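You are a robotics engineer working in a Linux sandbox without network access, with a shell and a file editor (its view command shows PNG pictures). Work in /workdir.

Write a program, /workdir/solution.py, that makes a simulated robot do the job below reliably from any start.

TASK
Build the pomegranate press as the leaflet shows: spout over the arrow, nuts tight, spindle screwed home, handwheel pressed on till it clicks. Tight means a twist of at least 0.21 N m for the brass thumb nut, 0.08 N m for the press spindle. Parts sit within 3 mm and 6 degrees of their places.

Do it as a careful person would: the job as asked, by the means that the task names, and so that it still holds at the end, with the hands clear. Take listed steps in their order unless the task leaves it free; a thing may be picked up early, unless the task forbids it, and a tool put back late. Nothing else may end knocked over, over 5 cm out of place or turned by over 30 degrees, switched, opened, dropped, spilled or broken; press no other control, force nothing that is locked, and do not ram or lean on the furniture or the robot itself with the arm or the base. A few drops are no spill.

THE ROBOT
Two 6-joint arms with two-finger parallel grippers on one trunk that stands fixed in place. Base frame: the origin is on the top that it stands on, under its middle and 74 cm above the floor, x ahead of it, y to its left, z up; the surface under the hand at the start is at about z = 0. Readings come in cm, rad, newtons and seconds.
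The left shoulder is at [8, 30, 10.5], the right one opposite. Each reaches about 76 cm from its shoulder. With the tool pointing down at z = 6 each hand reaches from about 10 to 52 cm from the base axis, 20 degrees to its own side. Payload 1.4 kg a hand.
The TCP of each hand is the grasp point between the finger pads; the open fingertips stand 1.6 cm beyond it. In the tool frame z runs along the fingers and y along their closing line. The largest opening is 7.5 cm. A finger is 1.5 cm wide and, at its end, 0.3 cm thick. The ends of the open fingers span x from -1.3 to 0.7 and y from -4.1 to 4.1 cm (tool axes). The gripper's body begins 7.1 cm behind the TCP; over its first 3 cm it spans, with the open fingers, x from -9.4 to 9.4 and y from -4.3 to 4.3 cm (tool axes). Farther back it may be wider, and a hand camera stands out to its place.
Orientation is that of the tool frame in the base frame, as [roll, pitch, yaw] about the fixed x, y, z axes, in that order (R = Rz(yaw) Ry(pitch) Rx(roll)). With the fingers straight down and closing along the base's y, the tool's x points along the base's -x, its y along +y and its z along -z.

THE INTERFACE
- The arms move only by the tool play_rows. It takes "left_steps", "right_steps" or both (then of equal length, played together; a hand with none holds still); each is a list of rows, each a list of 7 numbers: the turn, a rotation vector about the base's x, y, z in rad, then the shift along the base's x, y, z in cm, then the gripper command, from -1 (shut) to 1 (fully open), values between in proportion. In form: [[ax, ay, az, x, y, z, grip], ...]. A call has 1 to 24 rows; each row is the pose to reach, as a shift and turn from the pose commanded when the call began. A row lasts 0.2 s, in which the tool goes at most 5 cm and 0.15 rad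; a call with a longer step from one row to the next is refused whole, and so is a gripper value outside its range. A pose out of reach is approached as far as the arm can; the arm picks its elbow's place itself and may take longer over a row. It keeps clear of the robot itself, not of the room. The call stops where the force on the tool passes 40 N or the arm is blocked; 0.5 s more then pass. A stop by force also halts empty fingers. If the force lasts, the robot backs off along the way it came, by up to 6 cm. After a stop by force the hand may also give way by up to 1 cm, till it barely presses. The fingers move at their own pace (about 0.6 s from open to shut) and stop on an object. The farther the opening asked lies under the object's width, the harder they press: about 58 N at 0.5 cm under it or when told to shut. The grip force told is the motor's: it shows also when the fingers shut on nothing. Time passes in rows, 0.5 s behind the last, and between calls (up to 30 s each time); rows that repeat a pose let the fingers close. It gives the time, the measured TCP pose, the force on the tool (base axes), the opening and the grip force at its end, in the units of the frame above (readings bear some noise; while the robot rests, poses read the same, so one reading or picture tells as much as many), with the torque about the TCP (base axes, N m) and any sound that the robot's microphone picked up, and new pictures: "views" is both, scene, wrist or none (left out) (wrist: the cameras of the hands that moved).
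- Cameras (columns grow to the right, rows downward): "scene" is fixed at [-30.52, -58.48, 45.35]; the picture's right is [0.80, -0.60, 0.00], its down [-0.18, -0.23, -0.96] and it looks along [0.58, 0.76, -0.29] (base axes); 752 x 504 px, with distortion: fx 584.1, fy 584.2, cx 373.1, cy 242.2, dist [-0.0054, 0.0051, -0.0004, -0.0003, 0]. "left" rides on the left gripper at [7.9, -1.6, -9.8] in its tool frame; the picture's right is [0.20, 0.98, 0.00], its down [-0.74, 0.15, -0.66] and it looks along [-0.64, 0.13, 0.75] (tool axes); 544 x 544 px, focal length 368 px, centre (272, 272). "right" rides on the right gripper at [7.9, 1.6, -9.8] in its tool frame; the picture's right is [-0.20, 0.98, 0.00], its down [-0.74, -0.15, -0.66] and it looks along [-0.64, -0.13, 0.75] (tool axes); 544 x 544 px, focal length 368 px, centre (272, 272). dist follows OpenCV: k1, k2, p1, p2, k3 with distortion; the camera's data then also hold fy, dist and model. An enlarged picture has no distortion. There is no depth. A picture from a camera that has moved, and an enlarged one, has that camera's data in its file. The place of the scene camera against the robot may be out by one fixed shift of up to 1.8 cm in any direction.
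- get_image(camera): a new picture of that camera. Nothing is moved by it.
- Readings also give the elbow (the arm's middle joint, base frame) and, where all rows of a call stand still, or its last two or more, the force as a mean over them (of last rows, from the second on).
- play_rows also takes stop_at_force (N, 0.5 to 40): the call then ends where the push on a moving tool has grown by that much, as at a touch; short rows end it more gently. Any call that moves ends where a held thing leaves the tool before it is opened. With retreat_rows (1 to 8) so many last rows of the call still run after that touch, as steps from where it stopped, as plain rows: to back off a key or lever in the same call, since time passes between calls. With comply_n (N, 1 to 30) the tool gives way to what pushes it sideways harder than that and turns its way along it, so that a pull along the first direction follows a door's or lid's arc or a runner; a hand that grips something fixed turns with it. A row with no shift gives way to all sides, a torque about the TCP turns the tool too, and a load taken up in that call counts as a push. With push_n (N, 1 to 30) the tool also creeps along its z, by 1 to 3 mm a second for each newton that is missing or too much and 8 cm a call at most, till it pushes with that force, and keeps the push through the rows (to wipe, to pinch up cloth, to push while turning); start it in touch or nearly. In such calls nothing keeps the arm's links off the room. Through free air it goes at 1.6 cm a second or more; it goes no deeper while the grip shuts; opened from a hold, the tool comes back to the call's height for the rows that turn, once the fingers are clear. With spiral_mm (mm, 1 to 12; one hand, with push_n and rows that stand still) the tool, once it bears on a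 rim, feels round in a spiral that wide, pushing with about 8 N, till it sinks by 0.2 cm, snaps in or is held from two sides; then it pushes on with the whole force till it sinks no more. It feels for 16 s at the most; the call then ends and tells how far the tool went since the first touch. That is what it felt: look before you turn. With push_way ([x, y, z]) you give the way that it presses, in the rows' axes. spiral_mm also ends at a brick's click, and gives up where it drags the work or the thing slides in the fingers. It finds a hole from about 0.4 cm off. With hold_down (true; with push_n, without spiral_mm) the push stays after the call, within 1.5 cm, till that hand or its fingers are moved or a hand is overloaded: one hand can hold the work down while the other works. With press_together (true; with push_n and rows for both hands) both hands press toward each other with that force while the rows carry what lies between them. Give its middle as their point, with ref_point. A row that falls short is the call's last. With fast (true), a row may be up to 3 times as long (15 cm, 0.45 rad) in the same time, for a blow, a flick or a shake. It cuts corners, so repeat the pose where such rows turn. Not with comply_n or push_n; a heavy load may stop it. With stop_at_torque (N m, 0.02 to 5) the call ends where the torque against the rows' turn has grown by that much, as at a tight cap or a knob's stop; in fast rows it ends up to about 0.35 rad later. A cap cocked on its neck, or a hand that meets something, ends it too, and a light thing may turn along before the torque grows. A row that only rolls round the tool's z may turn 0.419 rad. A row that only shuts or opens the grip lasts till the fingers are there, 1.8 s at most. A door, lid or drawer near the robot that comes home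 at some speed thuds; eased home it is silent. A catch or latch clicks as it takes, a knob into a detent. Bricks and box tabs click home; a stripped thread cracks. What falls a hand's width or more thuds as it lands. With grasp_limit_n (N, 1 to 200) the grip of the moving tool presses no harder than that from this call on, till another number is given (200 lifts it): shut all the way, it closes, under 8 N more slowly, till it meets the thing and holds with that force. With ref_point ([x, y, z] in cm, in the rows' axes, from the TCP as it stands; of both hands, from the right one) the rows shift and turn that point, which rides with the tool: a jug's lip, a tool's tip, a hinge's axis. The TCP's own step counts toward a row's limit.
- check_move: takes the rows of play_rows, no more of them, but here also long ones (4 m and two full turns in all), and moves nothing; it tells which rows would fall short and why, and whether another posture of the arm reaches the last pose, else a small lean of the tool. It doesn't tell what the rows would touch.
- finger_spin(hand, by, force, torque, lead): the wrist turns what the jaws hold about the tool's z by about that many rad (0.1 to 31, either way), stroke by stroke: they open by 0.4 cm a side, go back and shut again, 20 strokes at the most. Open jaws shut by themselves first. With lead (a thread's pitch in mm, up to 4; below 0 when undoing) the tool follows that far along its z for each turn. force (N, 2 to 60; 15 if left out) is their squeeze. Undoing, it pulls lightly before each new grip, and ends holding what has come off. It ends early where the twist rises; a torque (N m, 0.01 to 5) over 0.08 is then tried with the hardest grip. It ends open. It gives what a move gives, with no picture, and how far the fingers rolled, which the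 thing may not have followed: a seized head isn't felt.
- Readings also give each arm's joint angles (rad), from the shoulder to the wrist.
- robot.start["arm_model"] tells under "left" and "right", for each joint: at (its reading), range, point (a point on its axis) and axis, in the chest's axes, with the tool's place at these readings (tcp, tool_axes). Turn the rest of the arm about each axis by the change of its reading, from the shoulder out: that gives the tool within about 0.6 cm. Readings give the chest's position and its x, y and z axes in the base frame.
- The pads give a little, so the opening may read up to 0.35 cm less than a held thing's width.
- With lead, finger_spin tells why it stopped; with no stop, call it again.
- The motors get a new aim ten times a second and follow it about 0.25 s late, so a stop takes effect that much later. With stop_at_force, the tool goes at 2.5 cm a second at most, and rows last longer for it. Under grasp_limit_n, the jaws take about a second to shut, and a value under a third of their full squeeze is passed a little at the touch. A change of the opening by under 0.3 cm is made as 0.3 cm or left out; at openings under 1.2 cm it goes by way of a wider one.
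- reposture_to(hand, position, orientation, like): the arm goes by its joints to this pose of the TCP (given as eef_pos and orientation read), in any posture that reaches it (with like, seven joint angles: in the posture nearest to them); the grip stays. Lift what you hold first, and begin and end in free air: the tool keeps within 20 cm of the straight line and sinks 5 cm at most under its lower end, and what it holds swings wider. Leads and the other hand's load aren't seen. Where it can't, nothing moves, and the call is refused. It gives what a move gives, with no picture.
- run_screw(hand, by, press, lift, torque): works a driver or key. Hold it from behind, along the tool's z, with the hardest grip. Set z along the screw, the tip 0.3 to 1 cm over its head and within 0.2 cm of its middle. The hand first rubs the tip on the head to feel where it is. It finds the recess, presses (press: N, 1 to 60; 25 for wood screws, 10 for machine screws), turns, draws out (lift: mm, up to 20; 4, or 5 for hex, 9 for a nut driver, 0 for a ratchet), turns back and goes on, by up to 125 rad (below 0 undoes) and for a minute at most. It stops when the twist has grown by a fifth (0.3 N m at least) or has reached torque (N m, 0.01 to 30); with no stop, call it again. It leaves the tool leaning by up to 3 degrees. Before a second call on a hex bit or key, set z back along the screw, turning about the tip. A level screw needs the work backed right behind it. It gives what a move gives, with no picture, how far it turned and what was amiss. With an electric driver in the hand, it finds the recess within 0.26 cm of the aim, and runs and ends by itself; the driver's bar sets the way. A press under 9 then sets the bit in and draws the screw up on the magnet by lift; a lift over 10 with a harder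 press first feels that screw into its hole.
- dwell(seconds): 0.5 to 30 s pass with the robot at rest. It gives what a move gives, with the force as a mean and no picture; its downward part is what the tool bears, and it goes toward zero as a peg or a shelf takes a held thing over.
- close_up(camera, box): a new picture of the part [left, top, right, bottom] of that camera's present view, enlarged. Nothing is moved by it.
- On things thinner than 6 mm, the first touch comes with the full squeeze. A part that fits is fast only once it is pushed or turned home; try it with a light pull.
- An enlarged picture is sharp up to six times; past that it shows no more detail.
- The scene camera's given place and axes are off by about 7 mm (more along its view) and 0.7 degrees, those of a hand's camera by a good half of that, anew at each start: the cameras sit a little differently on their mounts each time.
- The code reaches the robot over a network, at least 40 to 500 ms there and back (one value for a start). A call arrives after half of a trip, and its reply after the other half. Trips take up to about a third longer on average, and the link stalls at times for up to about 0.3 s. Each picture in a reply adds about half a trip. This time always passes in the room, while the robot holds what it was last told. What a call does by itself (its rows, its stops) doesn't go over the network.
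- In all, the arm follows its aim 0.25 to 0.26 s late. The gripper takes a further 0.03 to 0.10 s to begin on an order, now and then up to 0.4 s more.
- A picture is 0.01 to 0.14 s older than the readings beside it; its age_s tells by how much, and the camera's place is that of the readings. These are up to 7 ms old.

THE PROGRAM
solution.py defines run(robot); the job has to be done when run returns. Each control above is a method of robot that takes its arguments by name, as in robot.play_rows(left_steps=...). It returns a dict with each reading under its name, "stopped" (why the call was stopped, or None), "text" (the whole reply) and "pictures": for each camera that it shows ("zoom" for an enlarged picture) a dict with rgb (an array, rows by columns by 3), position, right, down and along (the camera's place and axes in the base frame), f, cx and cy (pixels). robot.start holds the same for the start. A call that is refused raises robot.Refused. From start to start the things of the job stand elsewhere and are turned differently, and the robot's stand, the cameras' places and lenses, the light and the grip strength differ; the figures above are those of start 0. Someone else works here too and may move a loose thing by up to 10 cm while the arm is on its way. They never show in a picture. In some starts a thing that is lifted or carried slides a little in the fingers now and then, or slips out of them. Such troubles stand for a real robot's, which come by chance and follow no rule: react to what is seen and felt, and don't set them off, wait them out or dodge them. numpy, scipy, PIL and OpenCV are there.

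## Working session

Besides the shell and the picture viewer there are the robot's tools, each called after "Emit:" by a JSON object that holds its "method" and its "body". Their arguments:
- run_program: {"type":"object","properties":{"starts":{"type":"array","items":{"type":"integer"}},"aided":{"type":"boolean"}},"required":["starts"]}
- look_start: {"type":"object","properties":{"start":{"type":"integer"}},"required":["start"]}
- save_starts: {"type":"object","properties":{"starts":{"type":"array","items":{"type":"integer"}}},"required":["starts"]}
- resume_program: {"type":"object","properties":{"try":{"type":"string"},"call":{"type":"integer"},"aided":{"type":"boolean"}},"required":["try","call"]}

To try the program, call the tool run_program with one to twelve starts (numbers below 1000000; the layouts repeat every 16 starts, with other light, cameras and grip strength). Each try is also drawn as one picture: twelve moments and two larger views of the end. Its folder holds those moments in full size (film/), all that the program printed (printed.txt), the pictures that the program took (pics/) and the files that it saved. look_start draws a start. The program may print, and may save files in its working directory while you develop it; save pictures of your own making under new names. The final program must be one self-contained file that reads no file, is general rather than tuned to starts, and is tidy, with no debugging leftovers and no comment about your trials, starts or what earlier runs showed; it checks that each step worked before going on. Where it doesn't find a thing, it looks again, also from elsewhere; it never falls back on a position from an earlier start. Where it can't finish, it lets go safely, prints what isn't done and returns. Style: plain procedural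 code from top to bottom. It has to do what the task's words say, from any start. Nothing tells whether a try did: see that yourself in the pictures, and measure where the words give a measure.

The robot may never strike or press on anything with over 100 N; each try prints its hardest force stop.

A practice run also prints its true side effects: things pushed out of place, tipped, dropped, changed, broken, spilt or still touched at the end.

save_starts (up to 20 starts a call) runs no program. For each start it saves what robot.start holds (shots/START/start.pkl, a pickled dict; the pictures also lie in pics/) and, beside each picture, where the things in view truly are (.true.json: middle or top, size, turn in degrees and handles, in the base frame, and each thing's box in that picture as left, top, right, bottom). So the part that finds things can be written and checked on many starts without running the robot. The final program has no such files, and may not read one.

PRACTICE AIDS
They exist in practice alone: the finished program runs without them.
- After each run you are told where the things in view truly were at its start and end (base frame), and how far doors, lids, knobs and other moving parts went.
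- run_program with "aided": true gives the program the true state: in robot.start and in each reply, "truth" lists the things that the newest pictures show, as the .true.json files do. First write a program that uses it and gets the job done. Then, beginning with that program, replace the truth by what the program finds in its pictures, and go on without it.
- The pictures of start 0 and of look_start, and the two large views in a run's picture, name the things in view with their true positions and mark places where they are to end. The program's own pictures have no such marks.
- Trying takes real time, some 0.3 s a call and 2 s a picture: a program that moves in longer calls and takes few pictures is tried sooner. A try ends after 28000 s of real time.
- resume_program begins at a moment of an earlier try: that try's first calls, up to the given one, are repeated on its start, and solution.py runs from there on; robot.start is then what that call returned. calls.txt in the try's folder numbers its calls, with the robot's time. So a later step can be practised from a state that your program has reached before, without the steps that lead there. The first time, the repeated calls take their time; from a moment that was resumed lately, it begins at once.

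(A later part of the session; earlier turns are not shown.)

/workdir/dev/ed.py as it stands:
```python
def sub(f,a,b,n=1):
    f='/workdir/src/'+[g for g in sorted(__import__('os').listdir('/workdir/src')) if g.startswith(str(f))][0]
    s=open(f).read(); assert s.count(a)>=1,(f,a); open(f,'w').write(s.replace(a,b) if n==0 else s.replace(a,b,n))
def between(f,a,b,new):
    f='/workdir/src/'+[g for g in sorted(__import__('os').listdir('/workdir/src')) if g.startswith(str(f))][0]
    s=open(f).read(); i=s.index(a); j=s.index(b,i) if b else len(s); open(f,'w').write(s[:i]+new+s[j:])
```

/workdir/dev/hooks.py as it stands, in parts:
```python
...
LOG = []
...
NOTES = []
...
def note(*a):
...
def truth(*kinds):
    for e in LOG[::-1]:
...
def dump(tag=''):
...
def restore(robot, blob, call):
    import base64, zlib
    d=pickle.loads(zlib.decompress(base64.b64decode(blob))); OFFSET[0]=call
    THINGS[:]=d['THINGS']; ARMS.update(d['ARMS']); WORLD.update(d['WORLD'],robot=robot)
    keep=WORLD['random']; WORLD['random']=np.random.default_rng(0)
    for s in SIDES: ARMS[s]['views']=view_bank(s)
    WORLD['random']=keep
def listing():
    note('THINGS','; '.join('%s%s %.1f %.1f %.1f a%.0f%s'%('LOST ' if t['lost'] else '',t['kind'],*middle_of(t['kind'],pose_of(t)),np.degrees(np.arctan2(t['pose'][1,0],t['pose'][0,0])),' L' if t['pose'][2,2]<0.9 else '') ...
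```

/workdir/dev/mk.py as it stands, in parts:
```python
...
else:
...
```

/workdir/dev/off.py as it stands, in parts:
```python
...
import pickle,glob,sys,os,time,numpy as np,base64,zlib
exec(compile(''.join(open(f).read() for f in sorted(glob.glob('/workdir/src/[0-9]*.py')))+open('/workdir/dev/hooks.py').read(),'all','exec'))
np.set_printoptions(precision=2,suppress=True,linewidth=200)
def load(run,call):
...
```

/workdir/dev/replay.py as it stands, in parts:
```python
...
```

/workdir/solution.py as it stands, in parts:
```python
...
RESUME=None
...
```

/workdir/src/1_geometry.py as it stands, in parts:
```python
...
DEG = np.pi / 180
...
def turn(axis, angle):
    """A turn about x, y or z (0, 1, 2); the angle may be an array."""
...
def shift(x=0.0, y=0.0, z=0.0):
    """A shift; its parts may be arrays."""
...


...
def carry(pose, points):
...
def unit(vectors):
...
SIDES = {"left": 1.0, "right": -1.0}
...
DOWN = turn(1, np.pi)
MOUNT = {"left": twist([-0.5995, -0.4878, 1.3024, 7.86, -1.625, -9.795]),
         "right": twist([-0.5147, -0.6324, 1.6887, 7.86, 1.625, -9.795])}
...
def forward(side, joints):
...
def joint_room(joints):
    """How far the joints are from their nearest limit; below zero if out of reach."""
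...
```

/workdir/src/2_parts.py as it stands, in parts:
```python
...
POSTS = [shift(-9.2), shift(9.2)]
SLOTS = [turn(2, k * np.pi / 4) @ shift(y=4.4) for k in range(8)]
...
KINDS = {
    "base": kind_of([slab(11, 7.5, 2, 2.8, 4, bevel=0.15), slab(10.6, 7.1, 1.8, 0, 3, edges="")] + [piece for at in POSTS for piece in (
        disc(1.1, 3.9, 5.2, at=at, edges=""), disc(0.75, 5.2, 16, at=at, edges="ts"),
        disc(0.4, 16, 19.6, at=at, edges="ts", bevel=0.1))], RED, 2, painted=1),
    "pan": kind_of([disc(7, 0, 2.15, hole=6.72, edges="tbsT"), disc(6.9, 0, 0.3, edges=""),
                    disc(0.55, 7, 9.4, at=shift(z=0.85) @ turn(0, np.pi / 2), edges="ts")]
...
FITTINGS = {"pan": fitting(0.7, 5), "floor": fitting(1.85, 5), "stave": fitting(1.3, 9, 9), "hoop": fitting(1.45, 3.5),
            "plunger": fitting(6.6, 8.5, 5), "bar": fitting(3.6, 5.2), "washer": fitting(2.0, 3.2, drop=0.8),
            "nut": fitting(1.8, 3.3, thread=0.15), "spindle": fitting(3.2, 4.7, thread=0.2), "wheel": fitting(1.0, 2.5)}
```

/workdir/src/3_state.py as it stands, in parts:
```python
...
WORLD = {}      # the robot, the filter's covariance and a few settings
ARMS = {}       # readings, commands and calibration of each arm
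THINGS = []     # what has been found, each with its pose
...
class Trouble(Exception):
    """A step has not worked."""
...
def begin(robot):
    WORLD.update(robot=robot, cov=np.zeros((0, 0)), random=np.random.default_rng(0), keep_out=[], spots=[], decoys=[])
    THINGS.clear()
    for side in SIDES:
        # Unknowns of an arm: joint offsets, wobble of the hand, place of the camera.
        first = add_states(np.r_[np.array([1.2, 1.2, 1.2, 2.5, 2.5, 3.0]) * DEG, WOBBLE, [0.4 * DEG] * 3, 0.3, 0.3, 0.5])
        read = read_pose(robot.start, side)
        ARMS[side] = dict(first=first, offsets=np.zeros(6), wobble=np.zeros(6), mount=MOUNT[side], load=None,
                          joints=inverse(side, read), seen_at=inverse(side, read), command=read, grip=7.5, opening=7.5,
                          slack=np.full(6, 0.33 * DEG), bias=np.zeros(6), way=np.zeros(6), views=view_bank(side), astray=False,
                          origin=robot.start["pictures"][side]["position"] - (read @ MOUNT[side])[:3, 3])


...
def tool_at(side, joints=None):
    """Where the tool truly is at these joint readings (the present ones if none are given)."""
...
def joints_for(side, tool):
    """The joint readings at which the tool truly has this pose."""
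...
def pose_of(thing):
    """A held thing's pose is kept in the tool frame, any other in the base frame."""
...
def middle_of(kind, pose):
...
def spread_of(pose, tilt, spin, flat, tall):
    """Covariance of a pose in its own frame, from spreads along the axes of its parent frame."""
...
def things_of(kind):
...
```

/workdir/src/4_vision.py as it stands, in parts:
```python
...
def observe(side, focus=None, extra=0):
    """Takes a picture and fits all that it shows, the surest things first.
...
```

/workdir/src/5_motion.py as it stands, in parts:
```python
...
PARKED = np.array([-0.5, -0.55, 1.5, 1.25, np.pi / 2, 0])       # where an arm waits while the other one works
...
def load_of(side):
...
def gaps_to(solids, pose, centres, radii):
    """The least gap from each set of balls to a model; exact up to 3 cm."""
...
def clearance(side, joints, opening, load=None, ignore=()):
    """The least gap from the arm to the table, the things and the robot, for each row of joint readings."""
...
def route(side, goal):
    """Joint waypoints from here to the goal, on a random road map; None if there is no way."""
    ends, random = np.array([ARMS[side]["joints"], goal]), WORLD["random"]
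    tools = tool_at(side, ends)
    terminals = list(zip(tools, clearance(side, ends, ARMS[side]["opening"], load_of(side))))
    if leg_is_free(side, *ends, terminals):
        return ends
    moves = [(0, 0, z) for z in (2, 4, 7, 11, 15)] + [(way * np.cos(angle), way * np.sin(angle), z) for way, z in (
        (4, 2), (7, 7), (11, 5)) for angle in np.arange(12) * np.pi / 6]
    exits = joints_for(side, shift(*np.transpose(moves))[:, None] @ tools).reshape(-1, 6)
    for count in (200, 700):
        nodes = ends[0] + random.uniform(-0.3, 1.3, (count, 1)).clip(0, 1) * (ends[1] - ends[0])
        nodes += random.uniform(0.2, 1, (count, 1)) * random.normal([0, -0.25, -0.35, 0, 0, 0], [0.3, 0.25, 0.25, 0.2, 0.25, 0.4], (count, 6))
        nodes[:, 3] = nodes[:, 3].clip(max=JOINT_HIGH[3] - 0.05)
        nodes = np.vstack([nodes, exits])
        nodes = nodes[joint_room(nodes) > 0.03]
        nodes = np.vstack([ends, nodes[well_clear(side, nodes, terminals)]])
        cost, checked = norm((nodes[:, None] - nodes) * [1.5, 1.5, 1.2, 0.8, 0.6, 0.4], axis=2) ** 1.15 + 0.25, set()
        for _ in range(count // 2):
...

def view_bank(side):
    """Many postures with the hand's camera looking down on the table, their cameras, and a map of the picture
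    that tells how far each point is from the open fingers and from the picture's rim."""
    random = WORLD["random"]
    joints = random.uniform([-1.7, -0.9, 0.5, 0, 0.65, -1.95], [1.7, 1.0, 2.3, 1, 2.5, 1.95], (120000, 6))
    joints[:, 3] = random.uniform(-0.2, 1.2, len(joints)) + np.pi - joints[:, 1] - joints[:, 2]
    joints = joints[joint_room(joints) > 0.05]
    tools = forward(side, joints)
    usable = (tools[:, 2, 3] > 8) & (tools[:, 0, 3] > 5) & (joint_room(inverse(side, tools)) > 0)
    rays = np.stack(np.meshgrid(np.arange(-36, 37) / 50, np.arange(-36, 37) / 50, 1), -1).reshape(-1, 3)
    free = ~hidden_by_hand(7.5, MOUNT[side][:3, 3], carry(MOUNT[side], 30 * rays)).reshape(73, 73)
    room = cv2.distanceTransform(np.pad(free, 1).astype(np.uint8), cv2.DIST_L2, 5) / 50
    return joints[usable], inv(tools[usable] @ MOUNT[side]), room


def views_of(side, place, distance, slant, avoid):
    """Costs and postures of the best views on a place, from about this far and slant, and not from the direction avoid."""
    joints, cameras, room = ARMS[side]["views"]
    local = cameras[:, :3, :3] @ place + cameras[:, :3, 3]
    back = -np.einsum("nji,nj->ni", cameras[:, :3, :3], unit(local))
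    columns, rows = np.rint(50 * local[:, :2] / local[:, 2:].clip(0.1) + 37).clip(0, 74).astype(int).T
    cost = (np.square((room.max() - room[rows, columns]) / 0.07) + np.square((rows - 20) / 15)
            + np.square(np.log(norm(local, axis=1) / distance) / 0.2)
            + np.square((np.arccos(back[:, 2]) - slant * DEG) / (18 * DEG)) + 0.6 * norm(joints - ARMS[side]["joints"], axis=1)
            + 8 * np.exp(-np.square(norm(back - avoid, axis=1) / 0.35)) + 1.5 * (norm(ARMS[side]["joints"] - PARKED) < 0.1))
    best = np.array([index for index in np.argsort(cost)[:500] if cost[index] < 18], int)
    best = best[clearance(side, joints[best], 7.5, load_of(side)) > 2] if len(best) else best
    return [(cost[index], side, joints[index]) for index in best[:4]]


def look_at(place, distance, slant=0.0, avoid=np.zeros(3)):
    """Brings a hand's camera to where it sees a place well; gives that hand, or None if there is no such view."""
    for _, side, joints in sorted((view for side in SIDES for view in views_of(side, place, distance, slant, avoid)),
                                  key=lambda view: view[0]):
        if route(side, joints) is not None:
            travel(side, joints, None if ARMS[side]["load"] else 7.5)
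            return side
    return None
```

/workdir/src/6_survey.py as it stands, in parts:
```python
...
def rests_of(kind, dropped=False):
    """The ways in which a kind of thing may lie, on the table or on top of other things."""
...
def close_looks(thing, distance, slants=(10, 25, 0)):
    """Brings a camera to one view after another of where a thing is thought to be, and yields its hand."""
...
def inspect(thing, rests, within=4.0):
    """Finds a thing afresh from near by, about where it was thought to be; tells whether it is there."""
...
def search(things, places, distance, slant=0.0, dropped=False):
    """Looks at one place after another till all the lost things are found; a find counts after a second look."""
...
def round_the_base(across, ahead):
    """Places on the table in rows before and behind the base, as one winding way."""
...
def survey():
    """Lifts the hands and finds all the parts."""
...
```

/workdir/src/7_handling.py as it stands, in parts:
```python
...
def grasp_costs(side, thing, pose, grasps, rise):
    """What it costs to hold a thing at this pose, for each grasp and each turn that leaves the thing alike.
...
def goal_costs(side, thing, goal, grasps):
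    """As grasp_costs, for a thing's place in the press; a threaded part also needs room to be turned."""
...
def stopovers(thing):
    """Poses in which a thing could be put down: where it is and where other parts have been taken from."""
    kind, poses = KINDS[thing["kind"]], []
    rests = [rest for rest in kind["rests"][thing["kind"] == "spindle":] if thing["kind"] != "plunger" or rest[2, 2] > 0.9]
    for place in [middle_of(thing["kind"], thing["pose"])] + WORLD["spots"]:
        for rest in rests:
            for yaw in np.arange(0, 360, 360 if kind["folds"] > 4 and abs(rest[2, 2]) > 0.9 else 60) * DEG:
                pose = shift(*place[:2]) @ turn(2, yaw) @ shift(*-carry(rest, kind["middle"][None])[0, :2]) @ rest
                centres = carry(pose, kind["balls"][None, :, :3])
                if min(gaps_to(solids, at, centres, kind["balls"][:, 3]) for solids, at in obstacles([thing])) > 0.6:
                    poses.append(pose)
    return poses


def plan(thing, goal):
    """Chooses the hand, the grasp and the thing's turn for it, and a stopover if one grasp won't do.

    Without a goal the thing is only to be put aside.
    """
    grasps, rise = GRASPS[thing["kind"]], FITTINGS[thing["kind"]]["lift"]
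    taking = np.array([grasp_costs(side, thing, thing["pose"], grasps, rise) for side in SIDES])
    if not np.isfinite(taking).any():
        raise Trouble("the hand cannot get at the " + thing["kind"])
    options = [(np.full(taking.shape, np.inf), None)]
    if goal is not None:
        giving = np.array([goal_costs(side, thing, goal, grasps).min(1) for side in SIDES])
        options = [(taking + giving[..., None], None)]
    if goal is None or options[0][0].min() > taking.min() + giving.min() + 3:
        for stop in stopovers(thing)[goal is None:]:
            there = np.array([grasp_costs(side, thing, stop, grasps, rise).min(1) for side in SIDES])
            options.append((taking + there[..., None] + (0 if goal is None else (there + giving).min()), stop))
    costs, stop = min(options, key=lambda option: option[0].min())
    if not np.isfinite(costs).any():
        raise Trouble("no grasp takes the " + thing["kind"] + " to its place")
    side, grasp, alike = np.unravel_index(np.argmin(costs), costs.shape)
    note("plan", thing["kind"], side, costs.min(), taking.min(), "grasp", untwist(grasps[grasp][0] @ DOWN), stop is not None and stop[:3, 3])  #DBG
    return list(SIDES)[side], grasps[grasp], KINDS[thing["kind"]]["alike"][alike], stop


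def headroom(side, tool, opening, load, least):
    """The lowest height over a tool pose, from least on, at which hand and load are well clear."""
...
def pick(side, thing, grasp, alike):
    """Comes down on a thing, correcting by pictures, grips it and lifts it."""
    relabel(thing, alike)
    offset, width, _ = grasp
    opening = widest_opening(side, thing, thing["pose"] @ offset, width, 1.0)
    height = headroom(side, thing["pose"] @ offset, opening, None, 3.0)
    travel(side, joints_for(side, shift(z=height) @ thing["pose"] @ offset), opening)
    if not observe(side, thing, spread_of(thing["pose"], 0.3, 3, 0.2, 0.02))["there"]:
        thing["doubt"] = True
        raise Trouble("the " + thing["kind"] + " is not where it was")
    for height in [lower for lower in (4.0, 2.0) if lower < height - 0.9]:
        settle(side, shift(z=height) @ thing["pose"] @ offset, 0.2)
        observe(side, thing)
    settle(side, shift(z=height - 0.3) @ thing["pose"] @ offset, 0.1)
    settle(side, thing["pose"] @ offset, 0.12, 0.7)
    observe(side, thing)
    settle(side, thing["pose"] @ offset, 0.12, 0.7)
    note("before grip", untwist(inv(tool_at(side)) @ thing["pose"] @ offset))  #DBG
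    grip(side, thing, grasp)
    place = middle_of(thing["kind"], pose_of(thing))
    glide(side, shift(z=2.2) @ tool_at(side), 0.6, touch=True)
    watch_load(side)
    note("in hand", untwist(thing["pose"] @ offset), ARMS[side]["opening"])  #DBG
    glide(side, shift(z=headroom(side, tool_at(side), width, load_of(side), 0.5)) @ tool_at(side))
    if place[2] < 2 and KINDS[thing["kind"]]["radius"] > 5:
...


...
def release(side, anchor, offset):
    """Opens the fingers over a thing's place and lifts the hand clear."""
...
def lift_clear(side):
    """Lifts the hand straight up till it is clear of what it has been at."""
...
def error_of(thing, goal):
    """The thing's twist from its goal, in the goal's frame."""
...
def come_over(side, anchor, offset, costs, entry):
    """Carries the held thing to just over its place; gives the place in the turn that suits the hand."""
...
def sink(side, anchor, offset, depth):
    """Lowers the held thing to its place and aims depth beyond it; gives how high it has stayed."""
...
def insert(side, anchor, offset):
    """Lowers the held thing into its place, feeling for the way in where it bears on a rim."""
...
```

Emit:
{"method": "run_program", "body": {"starts": [32,34], "aided": true}}

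```text
start 32: the program ran to its end; ended at 109 s after 43 calls; force stops 0; side effects: none; picture: runs/014_start32/film.png
truly, at the start (base frame, cm): juice pan middle [11.7, 54.2, 1.1], turned -34.0 degrees; basket floor middle [43.6, 48.6, 0.9], turned -101.0 degrees; oak stave middle [23.0, 10.9, 4.3], turned -101.0 degrees; oak stave middle [22.2, 6.4, 4.3], turned -101.0 degrees; oak stave middle [21.3, 2.0, 4.3], turned -101.0 degrees; oak stave middle [20.4, -2.4, 4.3], turned -101.0 degrees; oak stave middle [27.7, 9.9, 4.3], turned -101.0 degrees; oak stave middle [26.9, 5.5, 4.3], turned -101.0 degrees; oak stave middle [26.0, 1.1, 4.3], turned -101.0 degrees; oak stave middle [25.1, -3.3, 4.3], turned -101.0 degrees; basket hoop middle [39.8, 9.2, 0.9], turned -86.0 degrees; pressing plunger middle [38.9, 62.1, 4.2], turned -79.0 degrees; crossbar middle [42.6, 28.2, 0.8], turned -90.0 degrees; washer middle [41.1, -3.0, 2.7], turned -90.0 degrees; washer middle [41.1, -7.0, 2.7], turned -90.0 degrees; brass thumb nut middle [14.5, 3.8, 1.0], turned -57.0 degrees
truly, at the end (base frame, cm): juice pan middle [11.7, 54.2, 1.1], turned -34.0 degrees; basket floor middle [43.6, 48.6, 0.9], turned -101.0 degrees; oak stave middle [23.0, 10.9, 4.3], turned -101.0 degrees; oak stave middle [22.2, 6.4, 4.3], turned -101.0 degrees; oak stave middle [21.3, 2.0, 4.3], turned -101.0 degrees; oak stave middle [20.4, -2.4, 4.3], turned -101.0 degrees; oak stave middle [27.7, 9.9, 4.3], turned -101.0 degrees; oak stave middle [26.9, 5.5, 4.3], turned -101.0 degrees; oak stave middle [26.0, 1.1, 4.3], turned -101.0 degrees; oak stave middle [25.1, -3.3, 4.3], turned -101.0 degrees; basket hoop middle [39.8, 9.2, 0.9], turned -86.0 degrees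; pressing plunger middle [38.9, 62.1, 4.2], turned -79.0 degrees; crossbar middle [42.6, 28.2, 0.8], turned -90.0 degrees; washer middle [41.1, -3.0, 2.7], turned -90.0 degrees; washer middle [41.1, -7.0, 2.7], turned -90.0 degrees; brass thumb nut middle [14.5, 3.8, 1.0], turned -57.0 degrees
43: THINGS LOST base 37.8 27.1 9.9 a95 pics 15
ution.py", line 1607, in run
    try: survey()
         ~~~~~~^^
  File "solution.py", line 1252, in survey
    base = find_base()
  File "solution.py", line 1238, in find_base
    raise Trouble("the base of the press is not to be found")
<run_path>.Trouble: the base of the press is not to be found

calls 43 cpu 12

start 34: the program ran to its end; ended at 187 s after 76 calls; force stops 0; side effects: pr pan is still touched; picture: runs/014_start34/film.png
truly, at the start (base frame, cm): juice pan middle [26.1, 33.3, 1.1], turned -59.0 degrees; basket floor middle [44.3, 29.0, 0.9], turned -93.0 degrees; oak stave middle [16.1, -12.5, 4.3], turned -86.0 degrees; oak stave middle [16.5, -17.0, 4.3], turned -86.0 degrees; oak stave middle [16.8, -21.5, 4.3], turned -86.0 degrees; oak stave middle [17.2, -26.0, 4.3], turned -86.0 degrees; oak stave middle [20.9, -12.2, 4.3], turned -86.0 degrees; oak stave middle [21.3, -16.6, 4.3], turned -86.0 degrees; oak stave middle [21.6, -21.1, 4.3], turned -86.0 degrees; oak stave middle [22.0, -25.6, 4.3], turned -86.0 degrees; basket hoop middle [38.3, -12.9, 0.9], turned -93.0 degrees; pressing plunger middle [43.8, 42.3, 4.2], turned -161.0 degrees; crossbar middle [46.6, 10.3, 0.8], turned 93.0 degrees; washer middle [44.0, -24.1, 2.7], turned -83.0 degrees; washer middle [44.5, -28.1, 2.7], turned -83.0 degrees; brass thumb nut middle [47.7, -17.4, 1.0], turned -179.0 degrees
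truly, at the end (base frame, cm): juice pan middle [25.2, 32.9, 2.9], turned -62.0 degrees; basket floor middle [44.3, 29.0, 0.9], turned -93.0 degrees; oak stave middle [16.1, -12.5, 4.3], turned -86.0 degrees; oak stave middle [16.5, -17.0, 4.3], turned -86.0 degrees; oak stave middle [16.8, -21.5, 4.3], turned -86.0 degrees; oak stave middle [17.2, -26.0, 4.3], turned -86.0 degrees; oak stave middle [20.9, -12.2, 4.3], turned -86.0 degrees; oak stave middle [21.3, -16.6, 4.3], turned -86.0 degrees; oak stave middle [21.6, -21.1, 4.3], turned -86.0 degrees; oak stave middle [22.0, -25.6, 4.3], turned -86.0 degrees; basket hoop middle [38.3, -12.9, 0.9], turned -93.0 degrees; pressing plunger middle [43.8, 42.3, 4.2], turned -161.0 degrees; crossbar middle [46.6, 10.3, 0.8], turned 93.0 degrees; washer middle [44.0, -24.1, 2.7], turned -83.0 degrees; washer middle [44.5, -28.1, 2.7], turned -83.0 degrees; brass thumb nut middle [47.7, -17.4, 1.0], turned -179.0 degrees
63: THINGS base 30.2 7.4 9.9 a-91; rack 18.6 -19.5 1.0 a93; bar 47.0 9.3 0.8 a91; pan 27.1 32.9 0.9 a-61; floor 45.1 28.1 0.7 a28; hoop 38.0 -13.8 1.1 a0; block 43.1 -27.2 1.5 a5; plunger 45.0 41.5 4.1 a0; wheel 59.5 39.0 1.1 a0; nut 47.4 -18.5 0.8 a0; nut 43.7 -2.6 0.7 a0; spindle 21.2 -32.7 1.2 a78 L pics 26
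  File "solution.py", line 1482, in come_over
    travel(side, joints_for(side, shift(z=height) @ tool))
    ~~~~~~^^^^^^^^^^^^^^^^^^^^^^^^^^^^^^^^^^^^^^^^^^^^^^^^
  File "solution.py", line 1104, in travel
    raise Trouble("the arm finds no free way")
<run_path>.Trouble: the arm finds no free way

calls 76 cpu 47
```

```bash
cd /workdir; grep detect runs/014_start32/notes.txt; python tmp/mont.py tmp/m.jpg 4 0.35 $(ls runs/014_start32/v*.jpg | head -4); python tmp/tb.py 014_start32 30 28 | cut -c1-70,150- | sed -n 3,6p; python tmp/l.py 014_start32 8 14
```

```text
9 40 [(7, array([31.93, 26.22]), 13, np.True_, array([ 0.83, -0.03, -0-0.02, -0.07], dtype=float32))] | true pose merit 0.73 share 0.91 count 98 [ 0.81 -0.03 -0.05] 0.8s
11 40 [(5, array([31.93, 26.22]), 13, np.True_, array([ 0.81, -0.02, - 0.18, 0.04], dtype=float32))] | true pose merit 0.70 share 0.89 count 98 [ 0.82 -0.03 -0.05] 0.8s
13 23 [] | true pose merit 0.55 share 0.83 count 52 [ 0.86 -0.05 -0.17
17 18 [] | true pose merit 0.00 None [ 0.86 -0.05 -0.17] 1.0s
8 play_r l 20 t15 [40.56 19.96 25.88] [-0.11  0.13  1.41  1.48  0.89  1.88] F [ 2.9 -0.1  3.1] w7.50  
9    img left [43.07 21.06 38.18] [-0.21 -0.05 -0.98]
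10 play_r l 1 t17 [40.57 19.97 25.86] [-0.11  0.13  1.41  1.48  0.89  1.88] F [-0.5 -0.9  1.6] w7.50  
11    img left [43.08 21.07 38.16] [-0.21 -0.05 -0.98]
12 play_r l 16 t22 [16.93 57.99 23.96] [-1.68 -0.11  1.74  1.38  0.89  1.67] F [0.4 4.7 3.2] w7.50  
13    img left [16.77 58.81 36.52] [-0.01 -0.06 -1.  ]
14 play_r l 24 t29 [24.67 40.34 34.07] [-0.52 -0.55  1.51  1.26  1.55  0.02] F [-1.2  2.1 -4.4] w7.50  
```

View /workdir/tmp/m.jpg

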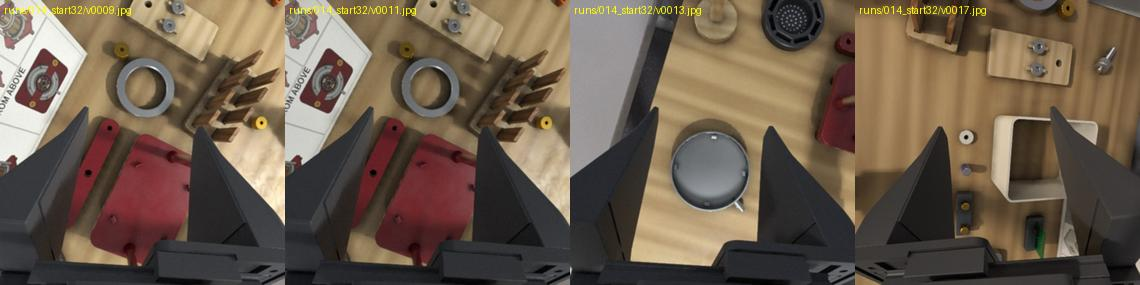

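```bash
cd /workdir; cat > tmp/t2.py <<'E'
exec(open('/workdir/dev/off.py').read())
load('014_start32',43); side='left'; place=np.array([35,25,0.]); distance=44; slant=0
joints, cameras, room = ARMS[side]["views"]; print(len(joints),room.max(),np.unravel_index(room.argmax(),room.shape)); print(room[5:70:6,13:62:6])
local = cameras[:, :3, :3] @ place + cameras[:, :3, 3]
back = -np.einsum("nji,nj->ni", cameras[:, :3, :3], unit(local))
columns, rows = np.rint(50 * local[:, :2] / local[:, 2:].clip(0.1) + 37).clip(0, 74).astype(int).T
c=np.array([np.square((room.max() - room[rows, columns]) / 0.07),np.square((rows - 20) / 15),np.square(np.log(norm(local, axis=1) / distance) / 0.2),np.square((np.arccos(back[:, 2]) - slant * DEG) / (18 * DEG))]).T
o=np.argsort(c.sum(1))[:1500]; g=clearance(side,joints[o],7.5)
for k in np.flatnonzero(g>2)[:8]: print(k,c[o[k]],joints[o[k]],forward(side,joints[o[k]])[:3,3],columns[o[k]],rows[o[k]])
print(c[o[:3]],forward(side,joints[o[:3]])[:,:3,3],g[:3])
E
python tmp/t2.py
```

```text
5052 0.36 (np.int64(18), np.int64(39))
[[0.1  0.1  0.1  0.1  0.1  0.1  0.1  0.1  0.1 ]
 [0.22 0.22 0.22 0.22 0.22 0.22 0.22 0.22 0.22]
 [0.26 0.23 0.23 0.27 0.34 0.34 0.32 0.33 0.26]
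 [0.2  0.12 0.11 0.19 0.3  0.24 0.2  0.21 0.26]
 [0.11 0.03 0.04 0.16 0.26 0.16 0.08 0.1  0.2 ]
 [0.02 0.   0.04 0.16 0.24 0.12 0.   0.03 0.13]
 [0.   0.   0.07 0.19 0.23 0.11 0.   0.   0.06]
 [0.   0.   0.09 0.18 0.19 0.1  0.   0.   0.  ]
 [0.   0.   0.04 0.06 0.08 0.08 0.   0.   0.  ]
 [0.   0.   0.   0.   0.   0.   0.   0.   0.  ]
 [0.   0.   0.   0.   0.   0.   0.   0.   0.  ]]
30 [2.95 2.56 0.33 0.54] [-0.11  0.14  1.41  1.48  0.89  1.88] [40.51 19.91 25.8 ] 33 44
49 [5.49 0.   0.62 1.08] [ 0.96 -0.12  1.7   1.46  2.41 -0.84] [30.61 20.36 26.16] 15 21
59 [6.33 0.22 0.23 0.74] [-0.7  -0.    1.59  1.44  0.67  0.89] [35.3  34.74 27.38] 59 27
127 [6.61 3.   0.25 0.08] [-0.34 -0.03  1.67  1.34  0.67  1.66] [38.34 24.67 27.32] 39 46
636 [16.    3.48  0.32  0.14] [ 0.59  0.1   1.54  1.32  2.45 -1.83] [42.31 24.58 26.72] 24 48
1100 [26.45  0.07  0.    3.82] [ 1.17  0.39  1.13  1.48  2.15 -1.87] [33.28 -2.09 23.69] 0 16
1174 [26.45  1.78  0.64  2.72] [-0.88 -0.12  1.64  1.44  0.66  0.09] [30.18 38.18 26.32] 66 0
1234 [26.45  4.55  0.03  1.43] [-0.07 -0.23  1.71  1.46  0.66  0.84] [26.98 16.33 28.98] 53 52
[[1.88 0.   0.97 0.02]
 [0.47 0.04 1.31 1.1 ]
 [0.73 0.11 1.44 0.78]] [[36.56 30.4  24.07]
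 [30.56 34.08 20.55]
 [27.24 29.26 21.64]] [ 1.37 -1.52 -1.09]
```

```bash
cd /workdir; python - <<'E'
exec(open('/workdir/dev/ed.py').read())
between(5,'def view_bank','def look_at','''def views_of(side, place, distance, slant, avoid):
    """Costs and postures of the best views that show a place above the fingers, from about this far and slant,
    and not from the direction avoid."""
    tilt, around, roll = WORLD["random"].uniform(0, [60 * DEG, 2 * np.pi, 2 * np.pi], (20000, 3)).T
    aside, lower, farther = WORLD["random"].normal(0, 1.2, (3, 20000))
    sights = shift(*place) @ turn(2, around) @ turn(1, tilt) @ shift(z=distance * np.exp(0.16 * farther))
    joints = joints_for(side, sights @ DOWN @ turn(2, roll) @ turn(0, 0.06 * lower - 0.35) @ turn(1, 0.12 * aside) @ inv(MOUNT[side]))
    cost = (aside ** 2 + lower ** 2 + farther ** 2 + np.square((tilt / DEG - slant) / 15)
            + 8 * np.exp(-np.square(norm(sights[:, :3, 2] - avoid, axis=1) / 0.35))
            + 0.6 * norm(joints - ARMS[side]["joints"], axis=1) + 1.5 * (norm(ARMS[side]["joints"] - PARKED) < 0.1))
    best = np.array([index for index in np.argsort(np.where(joint_room(joints) > 0.05, cost, 99))[:600]
                     if cost[index] < 18 and joint_room(joints[index]) > 0.05], int)
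    best = best[tool_at(side, joints[best])[:, 2, 3] > 7]
    best = best[clearance(side, joints[best], 7.5, load_of(side)) > 2] if len(best) else best
    return [(cost[index], side, joints[index]) for index in best[:4]]


''')
sub(5,'''    best = np.array([index for index in np.argsort(np.where(joint_room(joints) > 0.05, cost, 99))[:600]
                     if cost[index] < 18 and joint_room(joints[index]) > 0.05], int)
    best = best[tool_at(side, joints[best])[:, 2, 3] > 7]
''','''    best = np.flatnonzero((joint_room(joints) > 0.05) & (cost < 18))
    best = best[tool_at(side, joints[best])[:, 2, 3] > 7]
    best = best[np.argsort(cost[best])[:700]]
''')
sub(3,'views=view_bank(side), ','')
s=open('/workdir/dev/hooks.py').read()
i=s.index("    keep=WORLD['random']"); j=s.index("def listing")
open('/workdir/dev/hooks.py','w').write(s[:i]+s[j:])
E
cat > tmp/t2.py <<'E'
exec(open('/workdir/dev/off.py').read())
load('014_start32',43)
for place in ([35,25,0.],[30,8,4],[25,53,4],[48,-15,0]):
  for side in SIDES:
    t0=time.time(); v=views_of(side,np.array(place),44,0,np.zeros(3))
    print(place,side,[(round(c,1),(tool_at(side,j)@MOUNT[side])[:3,3]) for c,_,j in v[:2]],'%.1fs'%(time.time()-t0))
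load('014_start34',76); side='left'; thing=ARMS[side]['load']; base=things_of('base')[0]; offset=shift(z=4)
tool=base['pose']@offset@inv(thing['pose']); h=headroom(side,tool,0.3,load_of(side),1.9); print(h)
goal=joints_for(side,shift(z=h)@tool); print(goal,ARMS[side]['joints'],tool_at(side)[:3,3],tool[:3,3])
ends=np.array([ARMS[side]['joints'],goal]); print(clearance(side,ends,0.3,load_of(side)))
for k in range(4):
    t0=time.time(); r=route(side,goal); print(r is not None and tool_at(side,r)[:,:3,3],time.time()-t0)
E
python tmp/t2.py
```

```text
[35, 25, 0.0] left [(np.float64(4.1), array([27.51, 27.58, 38.08])), (np.float64(4.2), array([34.03, 26.04, 36.26]))] 0.1s
[35, 25, 0.0] right [(np.float64(3.7), array([33.08,  6.84, 40.52])), (np.float64(4.6), array([28.36,  3.51, 40.88]))] 0.1s
[30, 8, 4] left [(np.float64(5.9), array([25.19, 14.63, 41.03])), (np.float64(6.1), array([22.96, 17.81, 38.75]))] 0.1s
[30, 8, 4] right [(np.float64(4.3), array([28.15,  3.78, 42.06])), (np.float64(4.4), array([25.68,  0.46, 40.5 ]))] 0.1s
[25, 53, 4] left [(np.float64(5.2), array([18.82, 43.84, 40.21])), (np.float64(6.8), array([20.45, 38.04, 40.83]))] 0.1s
[25, 53, 4] right [(np.float64(12.9), array([18.  , 18.3 , 38.88])), (np.float64(13.9), array([16.27, 16.89, 40.32]))] 0.1s
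[48, -15, 0] left [(np.float64(6.0), array([35.95, -5.33, 42.97])), (np.float64(6.1), array([36.03, -8.74, 38.14]))] 0.1s
[48, -15, 0] right [(np.float64(1.9), array([ 41.79, -16.07,  37.68])), (np.float64(2.6), array([ 37.49, -11.01,  36.34]))] 0.1s
1.9
[ 0.96  0.13  1.88  1.18  1.58 -0.86] [ 0.13 -0.37  2.46  1.12  1.56 -1.2 ] [20.38 31.7   4.26] [23.72  9.5   6.05]
[1.72 1.53]
[[20.38 31.7   4.26]
 [28.85 27.88 10.3 ]
 [35.49 21.81 23.61]
 [36.53 13.7  26.91]
 [23.72  9.5   7.95]] 1.4934039115905762
[[20.38 31.7   4.26]
 [26.3  32.11 10.4 ]
 [33.86 28.9  20.51]
 [37.07 11.96 18.18]
 [23.72  9.5   9.95]
 [23.72  9.5   7.95]] 5.331768274307251
[[20.38 31.7   4.26]
 [28.25 30.6  10.85]
 [32.53 26.42 20.83]
 [34.64 14.52 24.78]
 [23.72  9.5   7.95]] 4.045201301574707
[[20.38 31.7   4.26]
 [36.11 17.45 35.44]
 [23.72  9.5   7.95]] 2.4345543384552
```

```bash
cd /workdir; sed -i 's/for count in (200, 700):/for count in (200, 500, 600, 600, 600):/' src/5_motion.py
cat > src/8_assembly.py <<'E'


# ---------------------------------------------------------------- the steps

def confirm(thing):
    """Looks from other sides whether a thing is about where it is thought to be."""
    return any(observe(side, thing, spread_of(thing["pose"], 2, 5, 0.3, 0.2))["there"]
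               for side in close_looks(thing, 20, (20, 35)))


def locate(thing):
    """Finds a thing that is lost or in doubt: where it was, then near there, then all over the table."""
    kind = thing["kind"]
    if not thing["lost"] and (not thing.pop("doubt", False) or confirm(thing)):
        return
    WORLD["decoys"] = []
    if thing["pose"][:3, 3].any() and inspect(thing, rests_of(kind, True), 12):
        return
    for slant in (0, 25):
        if search([thing], round_the_base((36, 18, 0, -18, -36), (-14, 2, 18)), 32, slant, True):
            return
    raise Trouble("the " + kind + " is not to be found")


def set_down(side, pose):
    """Puts the held thing down on the table."""
    thing, base = ARMS[side]["load"], things_of("base")[0]
    costs = grasp_costs(side, thing, pose, held_grasp(thing), FITTINGS[thing["kind"]]["lift"])[0]
    offset = come_over(side, base, inv(base["pose"]) @ pose, costs, 0.5)
    sink(side, base, offset, 0.2)
    release(side, base, offset)
    thing["doubt"] = not observe(side, thing)["there"]


def held_grasp(thing):
    return [(inv(thing["pose"]), thing["width"], 0)]


def get_rid_of_load(side):
    """Puts what a hand still holds down at the best free spot."""
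    thing = ARMS[side]["load"]
    lift_clear(side)
    stops = stopovers(thing)
    costs = [grasp_costs(side, thing, stop, held_grasp(thing), FITTINGS[thing["kind"]]["lift"]).min() for stop in stops]
    if not np.isfinite(costs).any():
        raise Trouble("there is no room to put the " + thing["kind"] + " down")
    set_down(side, stops[np.argmin(costs)])


def move_aside(thing):
    locate(thing)
    side, grasp, alike, stop = plan(thing, None)
    pick(side, thing, grasp, alike)
    set_down(side, stop)


def neighbours(thing, gap):
    """The nuts and spindles that lie within this gap of a thing."""
    return [other for other in things_of("nut") + things_of("spindle") if other is not thing and not other["placed"]
            and gaps_to(KINDS[thing["kind"]]["solids"], thing["pose"], carry(other["pose"], KINDS[other["kind"]]["balls"][None, :, :3]),
                        KINDS[other["kind"]]["balls"][:, 3])[0] < gap]


def bring(thing, anchor, offset):
    """Takes a thing to just over its place, with a new grip on the way if need be; gives the hand and the place."""
    for other in neighbours(thing, 0.4):
        if middle_of(other["kind"], other["pose"])[2] > middle_of(thing["kind"], thing["pose"])[2] + 1.2:
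            move_aside(other)
    for _ in range(3):
        locate(thing)
        side, grasp, alike, stop = plan(thing, anchor["pose"] @ offset)
        pick(side, thing, grasp, alike)
        if stop is None:
            costs = goal_costs(side, thing, anchor["pose"] @ offset, held_grasp(thing))[0]
            return side, come_over(side, anchor, offset, costs, FITTINGS[thing["kind"]]["entry"])
        set_down(side, stop)
    raise Trouble("no grasp takes the " + thing["kind"] + " to its place")


def in_place(side, thing, anchor, offset):
    """Checks in a picture that a thing sits in its place."""
    if not (observe(side, thing)["there"] or confirm(thing)):
        thing["lost"] = True
        return False
    error = error_of(thing, anchor["pose"] @ offset)
    note("RESULT", thing["kind"], error[:3] / DEG, error[3:])  #DBG
    truth(thing["kind"], anchor["kind"])  #DBG
    return norm(error[3:]) < 0.28 and norm(error[:3]) < 5 * DEG


def set_in(thing, anchor, offset):
    """Sets a part into its place."""
    side, offset = bring(thing, anchor, offset)
    insert(side, anchor, offset)
    release(side, anchor, offset)
    if not in_place(side, thing, anchor, offset):
        raise Trouble("the " + thing["kind"] + " does not sit in its place")


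def persist(step, thing, anchor, offset):
    """Does a step; after a failure it frees the hands and tries again."""
    if thing["placed"]:  #DBG
        return  #DBG
    for tries_left in range(5, -1, -1):
        try:
            for side in SIDES:
                if ARMS[side]["load"]:
                    get_rid_of_load(side)
            step(thing, anchor, offset)
            thing["placed"] = True
            dump(thing["kind"])  #DBG
            return
        except Trouble as trouble:
            note("TROUBLE", trouble)  #DBG
            print(len(LOG), trouble)  #DBG
            if not tries_left:
                raise
E
python - <<'E'
exec(open('/workdir/dev/ed.py').read())
sub(7,'''    for place in [middle_of(thing["kind"], thing["pose"])] + WORLD["spots"]:''','''    for place in [thing.get("home", middle_of(thing["kind"], thing["pose"]))] + WORLD["spots"]:''')
sub(7,'''    place = middle_of(thing["kind"], pose_of(thing))
''','''    place = thing.setdefault("home", middle_of(thing["kind"], pose_of(thing)))
''')
sub(7,'''        for stop in stopovers(thing)[goal is None:]:''','''        for stop in stopovers(thing):''')
E
cat > dev/e7.py <<'E'
def run(robot):
    if RESUME: restore(robot, *RESUME)
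    else:
        begin(robot)
        try: survey()
        finally: listing(); dump('survey'); print(NOTES[-2])
    base, pan, floor, hoop, plunger, bar = (things_of(k)[0] for k in ('base', 'pan', 'floor', 'hoop', 'plunger', 'bar'))
    persist(set_in, pan, base, shift(z=4))
    persist(set_in, floor, pan, shift(z=0.3))
    slots = sorted(SLOTS, key=lambda s: -(floor['pose'] @ s)[0, 3])
    for stave, slot in zip([t for t in THINGS if t['kind']=='stave'], slots): persist(set_in, stave, floor, slot @ shift(z=0.5))
    persist(set_in, hoop, floor, shift(z=6.55))
    persist(set_in, plunger, floor, shift(z=1.75))
    persist(set_in, bar, base, shift(z=16))
    for washer, post in zip(things_of('washer'), POSTS): persist(set_in, washer, base, post @ shift(z=17.57))
E
sed -i 's/for tries_left in range(5, -1, -1)/for tries_left in range(1, -1, -1)/' src/8_assembly.py
python dev/mk.py dev/e7.py
```

```text
1707 lines
```

Emit:
{"method": "run_program", "body": {"starts": [32,34], "aided": true}}

```text
start 32: the program ran to its end; ended at 246 s after 129 calls; force stops 0; side effects: pr floor is still touched; picture: runs/015_start32/film.png
truly, at the start (base frame, cm): juice pan middle [11.7, 54.2, 1.1], turned -34.0 degrees; basket floor middle [43.6, 48.6, 0.9], turned -101.0 degrees; oak stave middle [23.0, 10.9, 4.3], turned -101.0 degrees; oak stave middle [22.2, 6.4, 4.3], turned -101.0 degrees; oak stave middle [21.3, 2.0, 4.3], turned -101.0 degrees; oak stave middle [20.4, -2.4, 4.3], turned -101.0 degrees; oak stave middle [27.7, 9.9, 4.3], turned -101.0 degrees; oak stave middle [26.9, 5.5, 4.3], turned -101.0 degrees; oak stave middle [26.0, 1.1, 4.3], turned -101.0 degrees; oak stave middle [25.1, -3.3, 4.3], turned -101.0 degrees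; basket hoop middle [39.8, 9.2, 0.9], turned -86.0 degrees; pressing plunger middle [38.9, 62.1, 4.2], turned -79.0 degrees; crossbar middle [42.6, 28.2, 0.8], turned -90.0 degrees; washer middle [41.1, -3.0, 2.7], turned -90.0 degrees; washer middle [41.1, -7.0, 2.7], turned -90.0 degrees; brass thumb nut middle [14.5, 3.8, 1.0], turned -57.0 degrees
truly, at the end (base frame, cm): juice pan middle [28.8, 28.1, 5.1], turned -91.0 degrees; basket floor middle [43.1, 48.5, 3.5], turned -102.0 degrees; oak stave middle [23.0, 10.9, 4.3], turned -101.0 degrees; oak stave middle [22.2, 6.4, 4.3], turned -101.0 degrees; oak stave middle [21.3, 2.0, 4.3], turned -101.0 degrees; oak stave middle [20.4, -2.4, 4.3], turned -101.0 degrees; oak stave middle [27.7, 9.9, 4.3], turned -101.0 degrees; oak stave middle [26.9, 5.5, 4.3], turned -101.0 degrees; oak stave middle [26.0, 1.1, 4.3], turned -101.0 degrees; oak stave middle [25.1, -3.3, 4.3], turned -101.0 degrees; basket hoop middle [39.8, 9.2, 0.9], turned -86.0 degrees; pressing plunger middle [38.9, 62.1, 4.2], turned -79.0 degrees; crossbar middle [42.6, 28.2, 0.8], turned -90.0 degrees; washer middle [41.1, -3.0, 2.7], turned -90.0 degrees; washer middle [41.1, -7.0, 2.7], turned -90.0 degrees; brass thumb nut middle [14.5, 3.8, 1.0], turned -57.0 degrees
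49: THINGS base 29.7 28.4 9.9 a-89; rack 24.1 4.0 1.0 a80; bar 42.2 28.8 0.8 a91; pan 11.6 54.4 0.9 a1; floor 43.0 49.3 0.7 a16; hoop 39.7 9.6 1.1 a0; block 40.7 -4.5 1.4 a1; plunger 38.0 62.8 4.1 a0; wheel 50.7 65.1 1.1 a0; nut 46.9 5.8 0.7 a0; nut 14.5 3.9 0.6 a0; spindle 58.7 -1.8 1.0 a-38 L pics 22
53 the pan is not where it was
128 the floor sits badly in the hand
129 there is no room to put the floor down
^^^^^^^^^^^^^^^^
  File "solution.py", line 1625, in persist
    get_rid_of_load(side)
    ~~~~~~~~~~~~~~~^^^^^^
  File "solution.py", line 1563, in get_rid_of_load
    raise Trouble("there is no room to put the " + thing["kind"] + " down")
<run_path>.Trouble: there is no room to put the floor down

calls 129 cpu 69

start 34: the program ran to its end; ended at 437 s after 227 calls; force stops 0; side effects: pr pan is still touched; picture: runs/015_start34/film.png
truly, at the start (base frame, cm): juice pan middle [26.1, 33.3, 1.1], turned -59.0 degrees; basket floor middle [44.3, 29.0, 0.9], turned -93.0 degrees; oak stave middle [16.1, -12.5, 4.3], turned -86.0 degrees; oak stave middle [16.5, -17.0, 4.3], turned -86.0 degrees; oak stave middle [16.8, -21.5, 4.3], turned -86.0 degrees; oak stave middle [17.2, -26.0, 4.3], turned -86.0 degrees; oak stave middle [20.9, -12.2, 4.3], turned -86.0 degrees; oak stave middle [21.3, -16.6, 4.3], turned -86.0 degrees; oak stave middle [21.6, -21.1, 4.3], turned -86.0 degrees; oak stave middle [22.0, -25.6, 4.3], turned -86.0 degrees; basket hoop middle [38.3, -12.9, 0.9], turned -93.0 degrees; pressing plunger middle [43.8, 42.3, 4.2], turned -161.0 degrees; crossbar middle [46.6, 10.3, 0.8], turned 93.0 degrees; washer middle [44.0, -24.1, 2.7], turned -83.0 degrees; washer middle [44.5, -28.1, 2.7], turned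 -83.0 degrees; brass thumb nut middle [47.7, -17.4, 1.0], turned -179.0 degrees
truly, at the end (base frame, cm): juice pan middle [28.8, 8.0, 5.8], turned -90.0 degrees; basket floor middle [44.3, 29.0, 0.9], turned -93.0 degrees; oak stave middle [16.1, -12.5, 4.3], turned -86.0 degrees; oak stave middle [16.5, -17.0, 4.3], turned -86.0 degrees; oak stave middle [16.8, -21.5, 4.3], turned -86.0 degrees; oak stave middle [17.2, -26.0, 4.3], turned -86.0 degrees; oak stave middle [20.9, -12.2, 4.3], turned -86.0 degrees; oak stave middle [21.3, -16.6, 4.3], turned -86.0 degrees; oak stave middle [21.6, -21.1, 4.3], turned -86.0 degrees; oak stave middle [22.0, -25.6, 4.3], turned -86.0 degrees; basket hoop middle [38.3, -12.9, 0.9], turned -93.0 degrees; pressing plunger middle [43.8, 42.3, 4.2], turned -161.0 degrees; crossbar middle [46.6, 10.3, 0.8], turned 93.0 degrees; washer middle [44.0, -24.1, 2.7], turned -83.0 degrees; washer middle [44.5, -28.1, 2.7], turned -83.0 degrees; brass thumb nut middle [47.7, -17.4, 1.0], turned -179.0 degrees
52: THINGS base 30.4 7.4 9.9 a-91; rack 18.9 -19.5 1.0 a93; bar 47.2 9.4 0.8 a92; pan 27.2 33.0 1.0 a-61; floor 45.2 28.2 0.7 a37; hoop 38.3 -13.8 1.1 a0; block 43.4 -27.2 1.6 a6; plunger 45.0 41.5 4.2 a0; wheel 59.6 39.1 1.1 a0; nut 47.7 -18.4 0.7 a0; nut 43.9 -2.6 0.6 a0; spindle 21.6 -32.8 1.1 a78 L pics 23
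121 the pan does not go into its place
227 the pan does not go into its place
^^^^^^^^^^^^^^^^^^
  File "solution.py", line 1611, in set_in
    insert(side, anchor, offset)
    ~~~~~~^^^^^^^^^^^^^^^^^^^^^^
  File "solution.py", line 1517, in insert
    raise Trouble("the " + thing["kind"] + " does not go into its place")
<run_path>.Trouble: the pan does not go into its place

calls 227 cpu 82
```

```bash
cd /workdir; grep -v "settle\|fingers" runs/015_start32/notes.txt | sed -n '/DUMP/,$p' | cut -c1-170 | head -75; grep -E "detect pan" runs/015_start32/notes.txt
```

```text
49: DUMP state0049.pkl survey
49: plan pan 0 1.27 0.58 grasp [ 0.   -0.    2.88  1.94  6.58  2.1 ] False
53: fits !pan:0.11/180/2.2
53: TROUBLE the pan is not where it was
56: fits !pan:0.11/226/1.5
58: fits floor:0.85/20/0.7 !pan:0.12/233/3.2
60: fits base:0.77/76/2.0 plung:0.82/76/2.0 wheel:0.65/55/2.8
60: detect pan 0.79 [14.34 51.    0.07]
60: fits base:0.77/76/2.0 plung:0.82/76/2.0 wheel:0.65/55/2.8 pan:0.80/161/0.3
60: plan pan 0 1.19 0.53 grasp [ 0.   -0.    3.14  0.17  6.86  2.1 ] False
64: fits pan:0.87/193/2.0
66: fits pan:0.83/178/1.1
69: fits pan:0.74/151/1.2
71: before grip [ 0.01 -0.    0.    0.05 -0.01  0.12]
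74: fits pan:0.78/118/2.0
74: in hand [-0.   -0.02  0.01 -0.23 -0.    0.15] 0.34
78: fits base:0.90/69/1.5 bar:0.94/183/2.4 floor:0.88/63/1.9 pan:0.81/117/0.4
81: fits base:0.91/64/1.5 bar:0.97/187/3.6 floor:0.90/51/1.3 pan:0.85/119/0.3
81: line up [-0.51 -0.19  0.08] [ 0.06 -0.09 -0.15]
87: fits base:0.98/55/2.0 bar:0.95/187/1.3 floor:0.81/47/0.8 pan:0.83/117/0.3
87: line up [-0.22  0.01 -0.11] [-0.   -0.14 -0.01]
93: fits base:0.99/56/1.5 bar:0.95/187/1.4 floor:0.79/47/0.5 pan:0.84/118/0.4
93: line up [-0.15 -0.06 -0.11] [ 0.03 -0.11  0.  ]
98: fits base:0.91/61/3.1 bar:0.95/187/3.3 floor:0.88/47/1.3 pan:0.85/117/0.4
98: line up [-0.17 -0.1  -0.04] [ 0.02 -0.05  0.03]
104: fits base:0.90/64/1.5 bar:0.97/187/1.0 floor:0.80/47/0.7 pan:0.84/116/0.2
104: line up [ 0.03 -0.09 -0.05] [0.03 0.09 0.1 ]
110: fits base:0.92/64/0.8 bar:0.97/187/1.3 floor:0.85/46/1.1 pan:0.85/117/0.3
110: line up [-0.06 -0.06 -0.01] [0.03 0.03 0.01]
111: sink 0.10 [-0.05 -0.06  0.14] [-0.03 -0.04 -0.02]
112: sink 0.10 [-0.06  0.06  0.03] [ 0.01 -0.02  0.  ]
113: sink 0 [-0.23  0.04 -0.26] [-0.05 -0.13 -0.03]
116: fits base:1.00/77/1.8 bar:0.89/150/1.1 floor:0.89/52/1.0 pan:0.86/206/0.6
116: RESULT pan [-0.13  0.54  0.52] [-0.04 -0.07  0.01]
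116: TRUTH pan [28.8, 28.1, 5.1] y-91.0 t0
116: DUMP state0116.pkl pan
116: plan floor 0 2.72 0.75 grasp [ 0.03 -0.17  0.39 -1.94  4.07  2.12] False
119: fits plung:0.84/83/2.1 wheel:0.96/72/0.9 floor:0.76/197/2.0
121: fits plung:0.86/89/2.4 wheel:0.83/74/0.7 floor:0.75/213/1.0
124: fits plung:0.89/69/1.4 wheel:0.83/65/1.1 floor:0.79/202/1.5
124: before grip [ 0.    0.    0.   -0.07 -0.07 -0.07]
127: fits plung:0.83/105/1.8 wheel:0.88/33/1.7 floor:0.83/187/0.7
127: in hand [ 0.01  0.01  0.    0.01  0.02 -0.07] 2.32
128: TROUBLE the floor sits badly in the hand
129: TROUBLE there is no room to put the floor down
Traceback (most recent call last):
  File "solution.py", line 1658, in run
    try: inner(Spy(robot))
         ~~~~~^^^^^^^^^^^^
  File "solution.py", line 1699, in run
    persist(set_in, floor, pan, shift(z=0.3))
    ~~~~~~~^^^^^^^^^^^^^^^^^^^^^^^^^^^^^^^^^^
  File "solution.py", line 1625, in persist
    get_rid_of_load(side)
    ~~~~~~~~~~~~~~~^^^^^^
  File "solution.py", line 1563, in get_rid_of_load
    raise Trouble("there is no room to put the " + thing["kind"] + " down")
<run_path>.Trouble: there is no room to put the floor down

129: DUMP state0129.pkl crash
35: detect pan 0.77 [11.83 55.44  0.37]
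37: detect pan 0.70 [12.5 56.5  0. ]
60: detect pan 0.79 [14.34 51.    0.07]
```

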